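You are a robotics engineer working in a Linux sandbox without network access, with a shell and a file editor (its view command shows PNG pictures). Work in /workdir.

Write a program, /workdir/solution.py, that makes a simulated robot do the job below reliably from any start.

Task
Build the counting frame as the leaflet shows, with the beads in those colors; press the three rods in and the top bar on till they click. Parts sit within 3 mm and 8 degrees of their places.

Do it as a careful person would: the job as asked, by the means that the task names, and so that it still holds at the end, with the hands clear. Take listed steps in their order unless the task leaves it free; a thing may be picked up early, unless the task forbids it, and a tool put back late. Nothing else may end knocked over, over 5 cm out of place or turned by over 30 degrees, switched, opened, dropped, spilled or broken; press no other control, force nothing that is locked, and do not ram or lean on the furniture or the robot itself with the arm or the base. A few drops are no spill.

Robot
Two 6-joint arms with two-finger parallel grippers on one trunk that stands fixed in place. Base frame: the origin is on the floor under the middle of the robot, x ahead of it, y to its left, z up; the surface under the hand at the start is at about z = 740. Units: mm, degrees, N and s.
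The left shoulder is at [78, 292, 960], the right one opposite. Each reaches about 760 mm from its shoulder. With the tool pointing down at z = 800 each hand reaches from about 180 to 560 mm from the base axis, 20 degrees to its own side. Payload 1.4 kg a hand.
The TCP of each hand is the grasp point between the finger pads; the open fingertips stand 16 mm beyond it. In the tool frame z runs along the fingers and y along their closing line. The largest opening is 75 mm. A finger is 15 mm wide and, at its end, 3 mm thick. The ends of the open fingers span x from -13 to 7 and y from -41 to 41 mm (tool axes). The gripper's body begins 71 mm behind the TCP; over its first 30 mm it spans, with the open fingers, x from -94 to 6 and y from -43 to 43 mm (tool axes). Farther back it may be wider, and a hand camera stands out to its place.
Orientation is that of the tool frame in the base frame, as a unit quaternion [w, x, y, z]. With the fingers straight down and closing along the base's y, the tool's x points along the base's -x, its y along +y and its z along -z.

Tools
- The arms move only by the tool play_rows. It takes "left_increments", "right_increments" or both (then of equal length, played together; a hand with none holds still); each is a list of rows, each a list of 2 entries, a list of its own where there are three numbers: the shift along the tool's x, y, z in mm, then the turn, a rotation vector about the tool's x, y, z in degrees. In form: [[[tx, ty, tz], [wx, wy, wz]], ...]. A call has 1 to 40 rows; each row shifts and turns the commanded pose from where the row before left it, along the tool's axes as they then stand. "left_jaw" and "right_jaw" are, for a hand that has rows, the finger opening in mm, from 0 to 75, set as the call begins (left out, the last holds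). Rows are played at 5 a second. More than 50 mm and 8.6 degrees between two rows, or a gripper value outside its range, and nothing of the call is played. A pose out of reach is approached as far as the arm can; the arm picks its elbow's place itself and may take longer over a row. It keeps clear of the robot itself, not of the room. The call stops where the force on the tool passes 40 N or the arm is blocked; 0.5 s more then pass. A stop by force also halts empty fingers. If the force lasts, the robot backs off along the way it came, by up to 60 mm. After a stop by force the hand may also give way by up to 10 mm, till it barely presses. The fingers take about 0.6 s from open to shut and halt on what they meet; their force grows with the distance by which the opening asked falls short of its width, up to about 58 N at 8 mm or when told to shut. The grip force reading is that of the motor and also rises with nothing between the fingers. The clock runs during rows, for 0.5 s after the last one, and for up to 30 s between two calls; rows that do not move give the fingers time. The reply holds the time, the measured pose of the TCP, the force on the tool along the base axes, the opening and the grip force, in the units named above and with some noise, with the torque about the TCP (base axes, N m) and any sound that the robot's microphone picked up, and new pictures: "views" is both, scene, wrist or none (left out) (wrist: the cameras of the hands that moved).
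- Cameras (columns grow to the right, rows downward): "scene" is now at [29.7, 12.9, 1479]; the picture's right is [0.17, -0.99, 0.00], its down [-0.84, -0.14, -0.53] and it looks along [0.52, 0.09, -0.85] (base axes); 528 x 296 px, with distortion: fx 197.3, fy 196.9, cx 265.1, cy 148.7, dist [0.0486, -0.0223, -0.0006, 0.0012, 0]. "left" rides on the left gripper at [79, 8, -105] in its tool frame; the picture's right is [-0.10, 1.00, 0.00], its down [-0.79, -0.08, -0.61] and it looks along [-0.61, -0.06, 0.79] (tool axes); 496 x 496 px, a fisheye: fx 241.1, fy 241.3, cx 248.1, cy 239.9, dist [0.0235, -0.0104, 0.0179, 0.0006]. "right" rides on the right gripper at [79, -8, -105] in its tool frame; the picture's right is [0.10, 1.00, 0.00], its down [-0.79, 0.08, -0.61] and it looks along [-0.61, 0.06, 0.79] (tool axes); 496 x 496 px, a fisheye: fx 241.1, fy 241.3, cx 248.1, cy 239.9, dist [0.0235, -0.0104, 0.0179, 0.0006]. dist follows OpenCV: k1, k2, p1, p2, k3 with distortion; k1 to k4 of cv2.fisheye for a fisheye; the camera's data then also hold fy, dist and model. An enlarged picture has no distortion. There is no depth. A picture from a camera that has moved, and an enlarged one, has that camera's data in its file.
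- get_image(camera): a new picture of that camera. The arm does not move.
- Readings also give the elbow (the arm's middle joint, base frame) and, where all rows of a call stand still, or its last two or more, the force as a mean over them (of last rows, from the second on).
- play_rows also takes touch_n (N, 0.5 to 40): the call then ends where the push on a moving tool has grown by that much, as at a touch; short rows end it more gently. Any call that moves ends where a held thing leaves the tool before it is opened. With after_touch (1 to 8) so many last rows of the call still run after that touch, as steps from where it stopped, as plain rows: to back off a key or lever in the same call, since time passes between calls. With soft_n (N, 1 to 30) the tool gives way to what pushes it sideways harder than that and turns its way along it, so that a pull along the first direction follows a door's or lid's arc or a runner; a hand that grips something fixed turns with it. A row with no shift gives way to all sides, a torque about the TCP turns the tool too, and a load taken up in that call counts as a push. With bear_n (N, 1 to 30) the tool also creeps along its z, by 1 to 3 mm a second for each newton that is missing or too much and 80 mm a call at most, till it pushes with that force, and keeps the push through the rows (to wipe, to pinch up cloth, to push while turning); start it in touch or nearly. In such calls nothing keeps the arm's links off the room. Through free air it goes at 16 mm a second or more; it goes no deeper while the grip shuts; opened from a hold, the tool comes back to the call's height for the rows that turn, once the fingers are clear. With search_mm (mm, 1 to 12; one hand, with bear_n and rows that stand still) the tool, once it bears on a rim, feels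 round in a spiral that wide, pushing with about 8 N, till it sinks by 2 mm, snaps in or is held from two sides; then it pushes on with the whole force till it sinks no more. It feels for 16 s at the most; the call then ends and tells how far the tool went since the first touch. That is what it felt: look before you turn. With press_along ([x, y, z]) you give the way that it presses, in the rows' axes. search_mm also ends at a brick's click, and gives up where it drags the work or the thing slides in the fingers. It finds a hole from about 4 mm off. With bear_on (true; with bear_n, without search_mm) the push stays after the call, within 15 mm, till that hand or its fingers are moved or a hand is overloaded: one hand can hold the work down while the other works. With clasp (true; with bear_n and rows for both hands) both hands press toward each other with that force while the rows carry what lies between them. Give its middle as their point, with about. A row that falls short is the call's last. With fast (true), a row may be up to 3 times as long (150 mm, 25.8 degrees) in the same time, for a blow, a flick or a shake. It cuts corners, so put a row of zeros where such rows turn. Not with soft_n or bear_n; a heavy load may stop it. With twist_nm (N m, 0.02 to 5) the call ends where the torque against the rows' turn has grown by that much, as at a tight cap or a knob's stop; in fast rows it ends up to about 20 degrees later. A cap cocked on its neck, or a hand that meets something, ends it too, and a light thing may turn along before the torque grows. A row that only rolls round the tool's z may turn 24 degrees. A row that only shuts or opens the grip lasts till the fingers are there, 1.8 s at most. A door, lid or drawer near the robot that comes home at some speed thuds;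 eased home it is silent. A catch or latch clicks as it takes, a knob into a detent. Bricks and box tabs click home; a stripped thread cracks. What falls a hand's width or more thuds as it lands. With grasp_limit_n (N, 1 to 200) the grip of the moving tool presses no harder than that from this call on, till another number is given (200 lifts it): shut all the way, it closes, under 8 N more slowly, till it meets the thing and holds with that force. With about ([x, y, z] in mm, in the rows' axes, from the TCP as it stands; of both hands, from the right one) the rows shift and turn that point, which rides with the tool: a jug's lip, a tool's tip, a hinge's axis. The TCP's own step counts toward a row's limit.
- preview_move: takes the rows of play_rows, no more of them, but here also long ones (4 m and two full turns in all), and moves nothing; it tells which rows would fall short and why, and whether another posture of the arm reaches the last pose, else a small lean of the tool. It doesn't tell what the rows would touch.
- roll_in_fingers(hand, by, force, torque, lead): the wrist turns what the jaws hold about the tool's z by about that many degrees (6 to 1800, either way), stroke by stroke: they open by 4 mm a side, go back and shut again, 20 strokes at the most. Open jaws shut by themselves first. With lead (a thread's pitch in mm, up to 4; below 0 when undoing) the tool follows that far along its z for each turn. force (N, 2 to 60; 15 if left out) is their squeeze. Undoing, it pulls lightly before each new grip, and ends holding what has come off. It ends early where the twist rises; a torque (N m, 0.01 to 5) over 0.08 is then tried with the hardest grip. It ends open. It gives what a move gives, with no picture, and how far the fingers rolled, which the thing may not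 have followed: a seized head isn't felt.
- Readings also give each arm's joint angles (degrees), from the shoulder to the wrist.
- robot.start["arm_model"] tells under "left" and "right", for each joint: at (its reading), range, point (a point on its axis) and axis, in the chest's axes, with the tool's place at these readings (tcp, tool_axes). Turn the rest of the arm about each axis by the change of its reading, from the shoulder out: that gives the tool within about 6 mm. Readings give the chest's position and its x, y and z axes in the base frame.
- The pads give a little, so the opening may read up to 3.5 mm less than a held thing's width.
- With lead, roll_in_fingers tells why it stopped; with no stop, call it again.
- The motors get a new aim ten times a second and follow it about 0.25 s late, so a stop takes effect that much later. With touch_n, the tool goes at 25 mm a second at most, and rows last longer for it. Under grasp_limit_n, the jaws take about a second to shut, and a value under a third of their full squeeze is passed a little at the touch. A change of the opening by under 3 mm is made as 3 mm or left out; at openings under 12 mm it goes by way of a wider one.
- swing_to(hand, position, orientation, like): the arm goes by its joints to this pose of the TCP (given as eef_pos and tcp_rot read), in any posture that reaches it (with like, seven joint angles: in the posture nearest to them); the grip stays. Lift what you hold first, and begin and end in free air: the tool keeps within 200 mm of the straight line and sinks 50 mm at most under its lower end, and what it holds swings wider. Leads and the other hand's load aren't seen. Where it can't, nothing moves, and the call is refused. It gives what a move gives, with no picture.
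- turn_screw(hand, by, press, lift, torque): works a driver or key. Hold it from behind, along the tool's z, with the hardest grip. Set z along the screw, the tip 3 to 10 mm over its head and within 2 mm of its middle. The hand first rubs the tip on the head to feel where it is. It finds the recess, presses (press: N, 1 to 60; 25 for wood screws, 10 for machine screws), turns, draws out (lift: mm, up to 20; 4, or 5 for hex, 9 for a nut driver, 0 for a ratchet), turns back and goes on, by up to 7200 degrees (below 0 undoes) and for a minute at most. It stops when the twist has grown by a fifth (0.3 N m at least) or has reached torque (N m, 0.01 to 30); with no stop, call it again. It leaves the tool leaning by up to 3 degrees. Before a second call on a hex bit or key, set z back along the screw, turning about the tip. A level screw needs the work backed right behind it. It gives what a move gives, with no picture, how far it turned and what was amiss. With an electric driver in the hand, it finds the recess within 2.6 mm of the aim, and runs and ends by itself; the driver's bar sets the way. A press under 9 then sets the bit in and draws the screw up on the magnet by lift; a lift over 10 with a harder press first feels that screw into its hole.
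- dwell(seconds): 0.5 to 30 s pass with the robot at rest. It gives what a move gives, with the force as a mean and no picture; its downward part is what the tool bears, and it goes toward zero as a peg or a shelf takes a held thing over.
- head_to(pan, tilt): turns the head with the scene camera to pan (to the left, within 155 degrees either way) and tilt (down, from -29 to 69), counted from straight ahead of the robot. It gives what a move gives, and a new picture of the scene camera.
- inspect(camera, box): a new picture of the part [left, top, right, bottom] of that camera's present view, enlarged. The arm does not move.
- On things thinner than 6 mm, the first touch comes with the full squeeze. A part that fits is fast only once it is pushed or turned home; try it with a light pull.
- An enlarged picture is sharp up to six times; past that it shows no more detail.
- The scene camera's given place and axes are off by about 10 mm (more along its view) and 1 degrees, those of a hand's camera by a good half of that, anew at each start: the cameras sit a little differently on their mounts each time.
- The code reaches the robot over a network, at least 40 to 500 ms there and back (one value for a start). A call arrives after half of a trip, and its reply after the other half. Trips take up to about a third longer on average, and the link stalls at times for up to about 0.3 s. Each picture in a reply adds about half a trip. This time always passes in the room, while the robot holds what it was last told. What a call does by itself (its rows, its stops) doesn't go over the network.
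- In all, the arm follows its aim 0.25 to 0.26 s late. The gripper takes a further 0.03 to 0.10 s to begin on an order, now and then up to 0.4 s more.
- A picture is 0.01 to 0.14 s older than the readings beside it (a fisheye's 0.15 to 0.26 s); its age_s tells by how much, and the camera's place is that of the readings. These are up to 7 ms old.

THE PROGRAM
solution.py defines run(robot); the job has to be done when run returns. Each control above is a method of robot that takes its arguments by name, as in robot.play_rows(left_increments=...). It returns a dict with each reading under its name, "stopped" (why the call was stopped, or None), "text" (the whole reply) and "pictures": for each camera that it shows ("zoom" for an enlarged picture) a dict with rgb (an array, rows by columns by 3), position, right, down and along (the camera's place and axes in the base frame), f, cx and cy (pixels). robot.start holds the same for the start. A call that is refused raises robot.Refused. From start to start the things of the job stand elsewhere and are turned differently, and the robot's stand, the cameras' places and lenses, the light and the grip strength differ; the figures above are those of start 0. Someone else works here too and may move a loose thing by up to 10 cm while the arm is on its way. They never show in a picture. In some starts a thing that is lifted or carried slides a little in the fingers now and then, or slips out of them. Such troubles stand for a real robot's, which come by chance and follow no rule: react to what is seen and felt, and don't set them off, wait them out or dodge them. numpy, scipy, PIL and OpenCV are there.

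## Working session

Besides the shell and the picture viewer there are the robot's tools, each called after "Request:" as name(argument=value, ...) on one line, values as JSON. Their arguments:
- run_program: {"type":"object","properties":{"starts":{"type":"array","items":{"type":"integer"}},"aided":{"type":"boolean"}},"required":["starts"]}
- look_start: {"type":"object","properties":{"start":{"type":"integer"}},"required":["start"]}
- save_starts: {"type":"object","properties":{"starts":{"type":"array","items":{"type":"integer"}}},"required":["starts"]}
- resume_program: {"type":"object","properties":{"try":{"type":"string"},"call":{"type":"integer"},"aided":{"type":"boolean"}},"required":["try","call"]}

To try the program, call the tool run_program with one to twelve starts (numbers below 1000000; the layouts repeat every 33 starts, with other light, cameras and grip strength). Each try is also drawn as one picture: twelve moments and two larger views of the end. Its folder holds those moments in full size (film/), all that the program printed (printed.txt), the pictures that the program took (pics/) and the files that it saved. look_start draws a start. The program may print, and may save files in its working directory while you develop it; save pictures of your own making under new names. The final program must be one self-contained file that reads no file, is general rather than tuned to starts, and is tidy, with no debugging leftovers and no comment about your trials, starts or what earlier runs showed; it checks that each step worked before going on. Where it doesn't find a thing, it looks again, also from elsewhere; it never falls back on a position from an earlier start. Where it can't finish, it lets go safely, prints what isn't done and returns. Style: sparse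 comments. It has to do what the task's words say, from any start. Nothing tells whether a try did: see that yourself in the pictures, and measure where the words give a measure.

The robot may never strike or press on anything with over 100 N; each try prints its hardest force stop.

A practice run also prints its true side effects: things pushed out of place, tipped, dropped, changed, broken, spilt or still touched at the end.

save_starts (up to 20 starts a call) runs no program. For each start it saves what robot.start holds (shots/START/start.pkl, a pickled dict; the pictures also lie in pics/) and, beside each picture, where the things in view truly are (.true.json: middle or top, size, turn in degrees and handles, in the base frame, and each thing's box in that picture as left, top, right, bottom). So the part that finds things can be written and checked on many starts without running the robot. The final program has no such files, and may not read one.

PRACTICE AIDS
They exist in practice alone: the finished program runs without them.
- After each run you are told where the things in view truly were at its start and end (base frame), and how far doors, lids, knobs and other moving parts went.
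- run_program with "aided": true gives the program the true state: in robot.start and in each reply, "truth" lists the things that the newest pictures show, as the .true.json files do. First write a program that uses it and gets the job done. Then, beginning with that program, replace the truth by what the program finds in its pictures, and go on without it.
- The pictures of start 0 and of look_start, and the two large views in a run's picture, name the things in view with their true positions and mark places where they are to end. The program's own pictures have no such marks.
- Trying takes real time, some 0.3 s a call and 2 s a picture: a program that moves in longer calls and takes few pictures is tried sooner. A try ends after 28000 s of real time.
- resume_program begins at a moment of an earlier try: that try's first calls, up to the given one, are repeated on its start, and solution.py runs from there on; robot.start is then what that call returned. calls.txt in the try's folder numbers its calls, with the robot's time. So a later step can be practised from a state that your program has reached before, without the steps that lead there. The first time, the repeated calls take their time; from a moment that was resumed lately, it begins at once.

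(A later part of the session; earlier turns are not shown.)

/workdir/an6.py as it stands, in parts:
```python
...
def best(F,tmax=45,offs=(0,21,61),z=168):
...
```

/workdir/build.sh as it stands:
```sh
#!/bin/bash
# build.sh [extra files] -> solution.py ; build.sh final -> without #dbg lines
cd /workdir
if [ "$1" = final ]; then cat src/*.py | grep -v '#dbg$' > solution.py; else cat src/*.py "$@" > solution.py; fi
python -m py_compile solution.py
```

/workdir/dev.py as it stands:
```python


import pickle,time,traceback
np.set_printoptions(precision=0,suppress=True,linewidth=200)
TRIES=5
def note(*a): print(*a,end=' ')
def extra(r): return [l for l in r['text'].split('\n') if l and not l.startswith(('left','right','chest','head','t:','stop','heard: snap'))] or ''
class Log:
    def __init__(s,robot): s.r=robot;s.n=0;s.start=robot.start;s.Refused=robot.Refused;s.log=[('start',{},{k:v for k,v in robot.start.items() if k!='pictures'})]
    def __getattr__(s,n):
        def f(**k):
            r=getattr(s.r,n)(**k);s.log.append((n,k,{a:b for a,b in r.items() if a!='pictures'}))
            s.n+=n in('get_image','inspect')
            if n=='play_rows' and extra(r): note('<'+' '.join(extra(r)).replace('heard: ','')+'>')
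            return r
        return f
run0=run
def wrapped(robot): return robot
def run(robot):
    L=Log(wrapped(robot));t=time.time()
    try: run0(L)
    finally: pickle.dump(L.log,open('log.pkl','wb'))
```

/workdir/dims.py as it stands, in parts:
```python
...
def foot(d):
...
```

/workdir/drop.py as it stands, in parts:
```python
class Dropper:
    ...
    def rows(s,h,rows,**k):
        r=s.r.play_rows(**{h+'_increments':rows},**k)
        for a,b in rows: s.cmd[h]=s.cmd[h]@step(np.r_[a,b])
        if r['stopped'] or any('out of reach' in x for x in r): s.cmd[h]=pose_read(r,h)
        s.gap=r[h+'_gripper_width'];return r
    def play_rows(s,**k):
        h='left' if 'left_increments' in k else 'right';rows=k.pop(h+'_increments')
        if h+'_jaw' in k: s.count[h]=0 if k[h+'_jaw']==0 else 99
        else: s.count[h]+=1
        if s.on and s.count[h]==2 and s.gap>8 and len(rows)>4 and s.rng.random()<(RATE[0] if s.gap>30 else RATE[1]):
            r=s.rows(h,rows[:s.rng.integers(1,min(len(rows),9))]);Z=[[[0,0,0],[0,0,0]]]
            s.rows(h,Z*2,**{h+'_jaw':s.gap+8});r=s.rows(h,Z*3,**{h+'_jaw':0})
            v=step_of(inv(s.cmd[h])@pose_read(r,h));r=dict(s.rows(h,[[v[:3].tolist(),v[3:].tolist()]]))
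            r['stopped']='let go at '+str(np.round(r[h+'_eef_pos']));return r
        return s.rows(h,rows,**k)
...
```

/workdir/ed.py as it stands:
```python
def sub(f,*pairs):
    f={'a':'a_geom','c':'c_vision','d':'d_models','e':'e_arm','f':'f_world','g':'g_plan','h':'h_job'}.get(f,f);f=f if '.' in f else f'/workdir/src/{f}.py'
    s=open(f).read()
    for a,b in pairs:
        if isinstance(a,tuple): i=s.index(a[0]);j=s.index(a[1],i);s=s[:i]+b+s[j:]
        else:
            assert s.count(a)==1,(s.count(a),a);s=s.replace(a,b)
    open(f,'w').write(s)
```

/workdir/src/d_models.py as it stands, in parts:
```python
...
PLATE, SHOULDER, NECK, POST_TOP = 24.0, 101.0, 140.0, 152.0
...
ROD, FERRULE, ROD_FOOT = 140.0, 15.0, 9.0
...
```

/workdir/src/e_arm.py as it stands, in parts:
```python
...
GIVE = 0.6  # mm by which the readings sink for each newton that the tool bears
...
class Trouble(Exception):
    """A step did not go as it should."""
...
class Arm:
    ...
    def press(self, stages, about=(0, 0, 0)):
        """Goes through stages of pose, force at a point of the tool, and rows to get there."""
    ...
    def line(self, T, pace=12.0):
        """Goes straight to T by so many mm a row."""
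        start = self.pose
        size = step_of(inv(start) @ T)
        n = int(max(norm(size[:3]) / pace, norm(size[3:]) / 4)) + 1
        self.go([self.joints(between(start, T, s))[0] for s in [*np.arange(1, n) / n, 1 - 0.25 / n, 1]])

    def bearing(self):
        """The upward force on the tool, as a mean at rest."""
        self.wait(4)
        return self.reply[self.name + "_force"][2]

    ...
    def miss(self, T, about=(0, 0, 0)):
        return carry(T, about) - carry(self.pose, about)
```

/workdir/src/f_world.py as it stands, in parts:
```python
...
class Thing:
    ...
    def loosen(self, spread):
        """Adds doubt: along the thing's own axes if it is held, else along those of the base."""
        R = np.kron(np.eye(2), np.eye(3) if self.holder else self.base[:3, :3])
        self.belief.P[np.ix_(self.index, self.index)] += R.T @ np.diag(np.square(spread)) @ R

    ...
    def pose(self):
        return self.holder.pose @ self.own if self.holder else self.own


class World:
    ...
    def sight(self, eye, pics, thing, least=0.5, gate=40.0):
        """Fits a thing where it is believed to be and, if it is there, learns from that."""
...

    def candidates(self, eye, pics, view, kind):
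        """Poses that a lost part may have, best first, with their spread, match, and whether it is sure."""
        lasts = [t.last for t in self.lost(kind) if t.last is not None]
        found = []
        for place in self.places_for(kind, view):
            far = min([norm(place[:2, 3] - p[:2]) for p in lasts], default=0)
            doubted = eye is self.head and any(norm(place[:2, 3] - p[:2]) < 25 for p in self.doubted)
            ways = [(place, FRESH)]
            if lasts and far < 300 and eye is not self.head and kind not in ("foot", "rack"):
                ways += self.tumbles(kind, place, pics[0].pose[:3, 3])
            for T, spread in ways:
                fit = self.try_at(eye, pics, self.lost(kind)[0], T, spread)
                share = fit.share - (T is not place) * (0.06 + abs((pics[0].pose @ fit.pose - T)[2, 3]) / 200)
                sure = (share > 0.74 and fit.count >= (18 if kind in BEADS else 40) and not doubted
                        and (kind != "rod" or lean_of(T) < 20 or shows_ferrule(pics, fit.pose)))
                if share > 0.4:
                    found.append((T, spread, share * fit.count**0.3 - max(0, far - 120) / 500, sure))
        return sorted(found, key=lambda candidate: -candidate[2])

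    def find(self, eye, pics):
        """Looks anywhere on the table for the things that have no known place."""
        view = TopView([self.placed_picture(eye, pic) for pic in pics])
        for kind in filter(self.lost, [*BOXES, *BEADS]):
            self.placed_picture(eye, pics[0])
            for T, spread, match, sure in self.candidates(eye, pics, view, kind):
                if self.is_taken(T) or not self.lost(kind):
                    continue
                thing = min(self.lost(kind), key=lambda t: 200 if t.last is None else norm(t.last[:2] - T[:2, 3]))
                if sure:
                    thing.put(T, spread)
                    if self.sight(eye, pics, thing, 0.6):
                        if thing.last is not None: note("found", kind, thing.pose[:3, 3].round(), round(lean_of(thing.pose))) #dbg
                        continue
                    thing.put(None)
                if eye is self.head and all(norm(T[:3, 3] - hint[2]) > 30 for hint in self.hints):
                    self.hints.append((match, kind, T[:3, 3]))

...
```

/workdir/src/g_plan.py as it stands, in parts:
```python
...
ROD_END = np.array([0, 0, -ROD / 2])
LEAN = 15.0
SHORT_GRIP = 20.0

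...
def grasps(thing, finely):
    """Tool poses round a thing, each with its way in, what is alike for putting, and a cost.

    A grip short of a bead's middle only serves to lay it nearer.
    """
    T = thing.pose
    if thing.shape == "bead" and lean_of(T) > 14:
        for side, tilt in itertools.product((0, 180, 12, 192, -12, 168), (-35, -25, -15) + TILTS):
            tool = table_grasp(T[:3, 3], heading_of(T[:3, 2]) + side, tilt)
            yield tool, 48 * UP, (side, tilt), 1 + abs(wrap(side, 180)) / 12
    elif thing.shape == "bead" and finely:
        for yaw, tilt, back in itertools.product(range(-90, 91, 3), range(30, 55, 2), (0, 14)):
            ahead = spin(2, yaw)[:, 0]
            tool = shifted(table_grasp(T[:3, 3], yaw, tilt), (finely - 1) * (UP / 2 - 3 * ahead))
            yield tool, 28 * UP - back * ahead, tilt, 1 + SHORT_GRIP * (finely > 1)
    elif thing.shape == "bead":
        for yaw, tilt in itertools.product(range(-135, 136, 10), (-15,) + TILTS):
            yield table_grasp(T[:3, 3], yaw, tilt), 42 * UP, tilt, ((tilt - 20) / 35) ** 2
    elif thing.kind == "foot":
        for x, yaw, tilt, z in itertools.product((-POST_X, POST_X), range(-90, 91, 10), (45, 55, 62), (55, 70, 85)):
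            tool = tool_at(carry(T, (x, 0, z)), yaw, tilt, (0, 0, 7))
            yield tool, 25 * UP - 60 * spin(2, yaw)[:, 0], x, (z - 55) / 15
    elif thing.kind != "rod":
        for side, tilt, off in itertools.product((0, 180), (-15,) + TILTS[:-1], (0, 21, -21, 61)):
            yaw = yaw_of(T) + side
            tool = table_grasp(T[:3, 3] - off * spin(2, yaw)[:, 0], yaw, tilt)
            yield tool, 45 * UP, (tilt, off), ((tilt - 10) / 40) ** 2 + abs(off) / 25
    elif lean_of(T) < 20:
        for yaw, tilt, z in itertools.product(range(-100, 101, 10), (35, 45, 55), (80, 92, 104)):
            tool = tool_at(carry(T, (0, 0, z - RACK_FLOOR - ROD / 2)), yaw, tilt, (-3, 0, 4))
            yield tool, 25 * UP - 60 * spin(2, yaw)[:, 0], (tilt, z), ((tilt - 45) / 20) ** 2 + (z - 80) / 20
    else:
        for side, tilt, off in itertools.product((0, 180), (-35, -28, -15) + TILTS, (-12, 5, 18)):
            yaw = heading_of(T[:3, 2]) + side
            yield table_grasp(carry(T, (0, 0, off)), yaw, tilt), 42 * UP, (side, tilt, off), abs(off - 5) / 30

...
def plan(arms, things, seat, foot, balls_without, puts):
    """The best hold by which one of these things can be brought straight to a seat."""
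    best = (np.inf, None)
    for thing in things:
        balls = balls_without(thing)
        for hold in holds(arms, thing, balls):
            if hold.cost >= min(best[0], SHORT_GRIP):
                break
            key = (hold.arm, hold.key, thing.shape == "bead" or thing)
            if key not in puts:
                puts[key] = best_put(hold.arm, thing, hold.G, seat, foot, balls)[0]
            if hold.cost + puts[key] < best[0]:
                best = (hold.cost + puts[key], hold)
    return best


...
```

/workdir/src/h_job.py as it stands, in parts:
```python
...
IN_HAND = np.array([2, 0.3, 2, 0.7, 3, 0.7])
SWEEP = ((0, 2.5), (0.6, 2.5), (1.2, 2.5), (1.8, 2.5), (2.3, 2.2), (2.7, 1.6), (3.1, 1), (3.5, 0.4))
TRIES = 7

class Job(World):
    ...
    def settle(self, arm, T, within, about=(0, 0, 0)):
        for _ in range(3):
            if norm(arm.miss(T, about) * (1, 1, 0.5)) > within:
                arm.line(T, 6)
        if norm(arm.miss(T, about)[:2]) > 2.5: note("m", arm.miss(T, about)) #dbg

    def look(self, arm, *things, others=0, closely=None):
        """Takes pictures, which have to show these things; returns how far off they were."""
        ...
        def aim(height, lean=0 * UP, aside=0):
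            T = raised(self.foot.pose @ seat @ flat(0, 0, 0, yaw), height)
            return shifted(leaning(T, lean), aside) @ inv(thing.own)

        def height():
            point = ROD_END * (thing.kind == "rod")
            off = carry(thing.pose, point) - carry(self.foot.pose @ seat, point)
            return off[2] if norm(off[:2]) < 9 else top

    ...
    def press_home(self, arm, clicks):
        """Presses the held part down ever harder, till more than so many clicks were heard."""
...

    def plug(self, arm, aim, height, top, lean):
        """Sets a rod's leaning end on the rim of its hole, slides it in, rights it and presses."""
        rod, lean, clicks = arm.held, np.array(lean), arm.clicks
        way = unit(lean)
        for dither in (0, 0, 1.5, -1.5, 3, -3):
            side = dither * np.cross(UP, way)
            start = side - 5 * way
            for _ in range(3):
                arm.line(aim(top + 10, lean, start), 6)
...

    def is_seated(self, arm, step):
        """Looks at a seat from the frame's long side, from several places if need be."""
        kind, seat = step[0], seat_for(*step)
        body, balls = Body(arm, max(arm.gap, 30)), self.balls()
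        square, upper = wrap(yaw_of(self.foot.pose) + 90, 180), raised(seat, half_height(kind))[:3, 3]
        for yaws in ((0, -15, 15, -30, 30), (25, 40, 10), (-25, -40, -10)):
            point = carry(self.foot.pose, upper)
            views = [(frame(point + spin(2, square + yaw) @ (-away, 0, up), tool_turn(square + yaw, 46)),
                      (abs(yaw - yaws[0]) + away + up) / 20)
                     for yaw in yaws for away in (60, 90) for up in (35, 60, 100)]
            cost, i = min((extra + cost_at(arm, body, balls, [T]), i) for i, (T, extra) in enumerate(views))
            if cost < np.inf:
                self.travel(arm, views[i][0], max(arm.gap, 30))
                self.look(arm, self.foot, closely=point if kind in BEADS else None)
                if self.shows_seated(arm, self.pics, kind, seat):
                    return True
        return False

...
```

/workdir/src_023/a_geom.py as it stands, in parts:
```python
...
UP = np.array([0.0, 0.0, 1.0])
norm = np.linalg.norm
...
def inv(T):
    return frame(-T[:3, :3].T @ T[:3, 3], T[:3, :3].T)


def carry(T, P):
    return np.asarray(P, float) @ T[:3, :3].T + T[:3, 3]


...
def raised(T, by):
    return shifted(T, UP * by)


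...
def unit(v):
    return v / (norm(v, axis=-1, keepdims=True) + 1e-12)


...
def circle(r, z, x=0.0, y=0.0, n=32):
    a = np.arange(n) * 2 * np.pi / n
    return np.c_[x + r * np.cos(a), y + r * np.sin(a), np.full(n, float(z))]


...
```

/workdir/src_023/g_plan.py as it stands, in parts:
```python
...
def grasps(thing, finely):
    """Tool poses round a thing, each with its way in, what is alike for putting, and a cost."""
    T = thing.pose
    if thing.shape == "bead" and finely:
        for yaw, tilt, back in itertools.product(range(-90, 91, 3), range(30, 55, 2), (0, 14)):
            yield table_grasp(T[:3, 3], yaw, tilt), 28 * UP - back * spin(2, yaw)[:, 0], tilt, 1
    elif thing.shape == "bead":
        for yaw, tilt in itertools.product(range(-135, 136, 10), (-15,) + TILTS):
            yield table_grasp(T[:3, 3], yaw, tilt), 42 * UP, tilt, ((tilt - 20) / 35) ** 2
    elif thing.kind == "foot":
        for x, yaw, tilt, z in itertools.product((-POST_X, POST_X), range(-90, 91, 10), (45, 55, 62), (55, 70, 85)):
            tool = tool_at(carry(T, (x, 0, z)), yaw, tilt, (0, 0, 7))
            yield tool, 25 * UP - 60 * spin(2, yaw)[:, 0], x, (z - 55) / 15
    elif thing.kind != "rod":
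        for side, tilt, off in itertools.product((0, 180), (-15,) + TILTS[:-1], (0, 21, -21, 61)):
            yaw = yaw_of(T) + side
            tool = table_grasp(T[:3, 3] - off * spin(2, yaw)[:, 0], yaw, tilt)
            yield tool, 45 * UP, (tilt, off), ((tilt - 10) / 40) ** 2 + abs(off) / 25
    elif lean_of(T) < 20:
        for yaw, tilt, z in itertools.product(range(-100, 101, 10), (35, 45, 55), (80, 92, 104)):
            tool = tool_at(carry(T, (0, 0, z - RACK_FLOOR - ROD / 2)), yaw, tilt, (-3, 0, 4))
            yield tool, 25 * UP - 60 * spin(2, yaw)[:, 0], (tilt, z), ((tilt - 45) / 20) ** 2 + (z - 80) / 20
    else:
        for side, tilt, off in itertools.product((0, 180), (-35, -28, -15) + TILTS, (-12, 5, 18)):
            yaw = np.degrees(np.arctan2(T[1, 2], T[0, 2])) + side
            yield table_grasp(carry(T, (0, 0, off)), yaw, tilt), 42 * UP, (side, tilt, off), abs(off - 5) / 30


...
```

View /workdir/tmp/m.png

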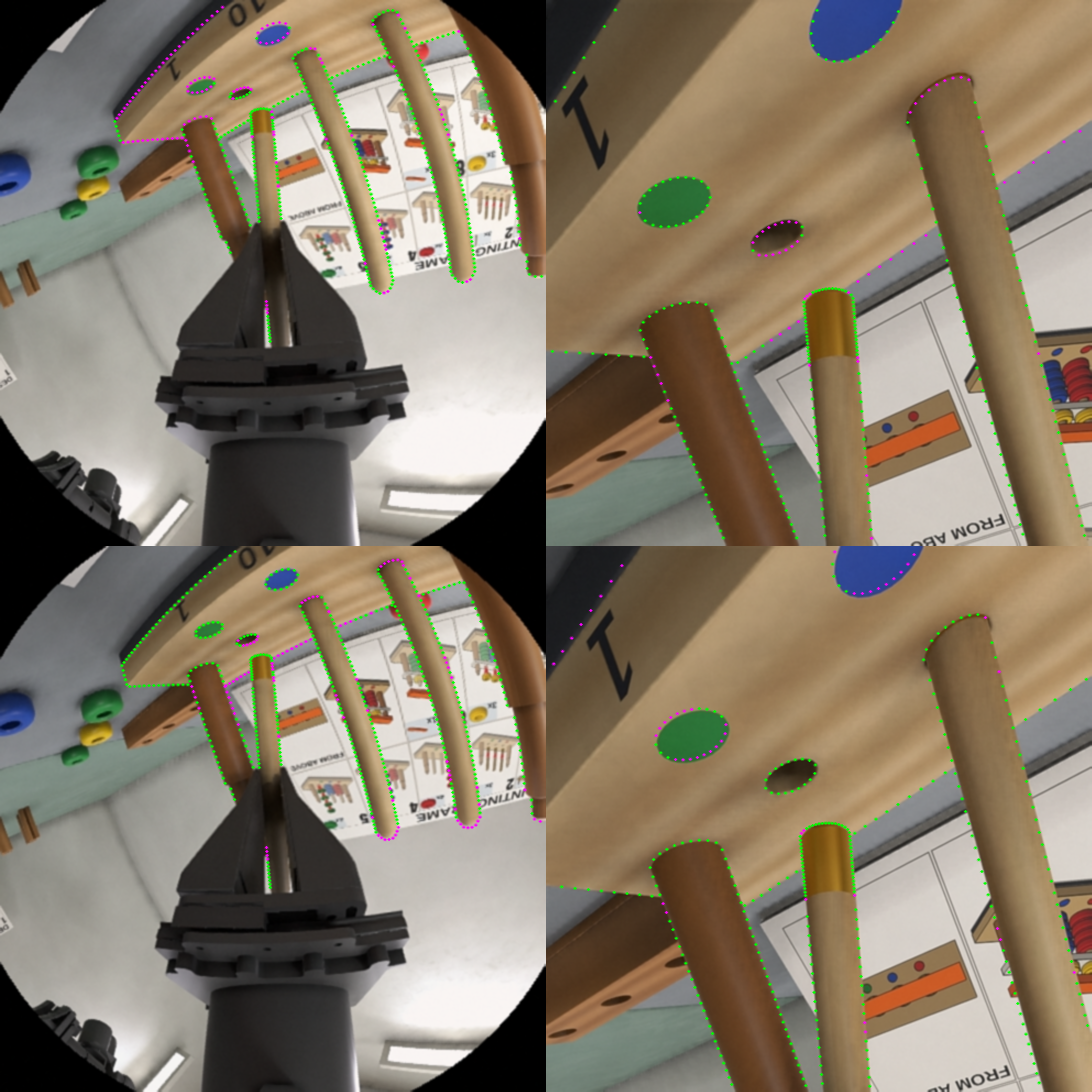

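```bash
cd /workdir && for d in runs/023_* runs/024_start{5,8,11,16}; do echo -n "$d: "; grep -oE '(s[0-9.]+:-?[0-9]+(:-?[0-9]+)?|miss[0-9]+|F[0-9]+)' $d/printed.txt | tr '\n' ' '; echo; done; cat runs/024_start19/calls.txt | sed -n 1,3p; ls runs/024_start19
```

```text
runs/023_start10: F18 F10 F18 F18 
runs/023_start11: F14 miss13 miss12 miss11 miss11 miss10 
runs/023_start12: F14 F10 F6 F10 
runs/023_start13: F10 F14 F14 F10 
runs/023_start14: F14 F18 F14 F10 
runs/023_start15: F10 F10 F18 F14 
runs/023_start16: F14 F10 F10 F10 
runs/023_start4: miss13 F6 F10 F18 F14 
runs/023_start5: F14 F14 F10 F14 
runs/023_start6: F10 F10 F18 F14 
runs/023_start7: F18 F18 F14 F14 
runs/023_start8: F14 F10 F10 
runs/024_start5: s3.1:2:3 miss13 s1.8:1:2 F10 s1.8:1:2 F10 s1.8:1:-1 F14 F14 
runs/024_start8: s1.8:1:2 F14 s1.8:1:2 F10 s1.8:-1:-2 F10 F10 
runs/024_start11: s1.8:0:2 F14 s3.5:26:3 miss15 s2.7:3:2 miss12 s2.7:2:3 F14 s1.8:1:1 F18 F10 
runs/024_start16: s1.8:0:3 F14 s2.3:1:2 F6 s1.8:-1:1 F14 F14 
1 3.9 s play_rows
2 6.9 s play_rows
3 8.4 s head_to
calls.txt
film
film.png
log.pkl
pics
printed.txt
solution.py
st
```

```bash
cd /workdir && cat > tmp/e.py <<'EOF'
from ed import sub
sub('g',("""            yield tool, 45 * UP, (tilt, off), ((tilt - 10) / 40) ** 2 + abs(off) / 25
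""","""            blinding = off < 0 and tilt >= 40
            yield tool, 45 * UP, (tilt, off), ((tilt - 10) / 40) ** 2 + abs(off) / 25 + MAKESHIFT * blinding
"""),("SHORT_GRIP = 20.0","MAKESHIFT = 20.0  # the cost of a grip that only serves to lay a part nearer"),
("1 + SHORT_GRIP * (finely > 1)","1 + MAKESHIFT * (finely > 1)"),("min(best[0], SHORT_GRIP)","min(best[0], MAKESHIFT)"),
('''what is alike for putting, and a cost.

    A grip short of a bead's middle only serves to lay it nearer.
    """''','''what is alike for putting, and a cost."""'''))
sub('h',(("    def plug(self","    def is_seated"),'''    def misjudged(self, arm):
        """How far a rod's end that stands on the foot is from where it seems, on the line of sight."""
        rod = arm.held
        self.look(arm, rod, self.foot, closely=carry(rod.pose, ROD_END + 10 * UP))
        low = min(carry(rod.pose, circle(6, -ROD / 2)), key=lambda point: point[2])
        ray = low - self.pics[0].pose[:3, 3]
        over = carry(inv(self.foot.pose), low)[2] - PLATE
        note(f"over{over:.1f}") #dbg
        return -unit(ray) * np.clip(over / unit(ray)[2], -4, 4)

    def plug(self, arm, aim, height, top, lean):
        """Sets a rod's leaning end on the rim of its hole, slides it in, rights it and presses."""
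        rod, lean, clicks = arm.held, np.array(lean), arm.clicks
        way, across, error = unit(lean), np.cross(UP, unit(lean)), 0 * UP
        for dither in (0, 0, 2, -2, 3.5, -3.5):
            side = dither * across - error
            start = side - 5 * way
            for _ in range(3):
                arm.line(aim(top + 10, lean, start), 6)
                if self.look(arm, rod, self.foot, closely=carry(rod.pose, ROD_END + 10 * UP)) < 2:
                    break
            end = carry(rod.own, ROD_END)
            arm.line(aim(top + 4, lean, start), 3)
            self.settle(arm, aim(top + 4, lean, start), 1.2, end)
            idle = arm.bearing()
            arm.press([(aim(top, lean, start), 0 * UP, 3), (aim(top - 1, lean, start), -1.5 * UP, 2)], end)
            for push, down in SWEEP:
                arm.press([(aim(top - 1, lean, side), push * way - down * UP, 3)], end)
                past = arm.miss(aim(top), end) @ way < -3 - push
                if past or push > 1.5 and arm.bearing() - idle < 3.3:
                    break
            note(f"s{push}:{-arm.miss(aim(top), end) @ way:.0f}:{arm.reply[arm.name + '_force'][2] - idle:.0f}") #dbg
            if not past:
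                rocking = [(aim(top - 2, lean * share, side), 1.5 * way + force * across - 2.5 * UP, 3)
                           for share, force in ROCKING]
                arm.press(rocking + [(aim(top - 3), 1.5 * way - 3 * UP, 6), (aim(top - 6), -3 * UP, 3)], end)
            if height() < top - 3 and not past:
                arm.press([(aim(2), -3 * UP, 4)], end)
                if GIVE * (arm.bearing() - idle) + height() < top - 5 and self.press_home(arm, clicks):
                    self.look(arm, self.foot, closely=carry(rod.pose, ROD_END + 10 * UP)) #dbg
                    note("b%.1f,%.1f,%.1f" % tuple(np.array([way, across * np.sign(across @ arm.pose[:3, 2]), UP]) @ -arm.miss(aim(0), end))) #dbg
                    return
            note(f"miss{height():.0f}") #dbg
            error = self.misjudged(arm)
            note("b%.1f,%.1f,%.1f" % tuple(np.array([way, across * np.sign(across @ arm.pose[:3, 2]), UP]) @ -arm.miss(aim(0), end))) #dbg
            arm.line(raised(arm.pose, top + 12 - height()), 4)
            rod.loosen(IN_HAND / 2)
        raise Trouble("a rod doesn't go into its hole")

'''),("TRIES = 7","ROCKING = ((1, 3), (0.9, 3), (0.9, -3), (0.8, -3), (0.7, 0))\nTRIES = 7"))
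sub('f',("""                if eye is self.head and all(norm(T[:3, 3] - hint[2]) > 30 for hint in self.hints):
""","""                if eye is self.head and all(norm(T[:3, 3] - hint[2]) > 30 for hint in self.hints) and self.is_near(T):
"""),("    def candidates(",'''    def is_near(self, T):
        """Whether a place is in or close to where the kit was laid out."""
        return not len(self.ground) or norm(self.ground - T[:2, 3], axis=1).min() < 130

    def candidates('''))
sub('drop.py',("s.rows(h,Z*2,**{h+'_jaw':s.gap+8})","s.rows(h,Z*(2 if s.gap>14 else 6),**{h+'_jaw':s.gap+(8 if s.gap>14 else 25)})"))
EOF
PYTHONPATH=. python tmp/e.py && cat > rods.py <<'EOF'


STEPS=STEPS[:3]
Job.lay_out=lambda s:None
EOF
./build.sh dev.py rods.py && echo ok
```

```text
ok
```

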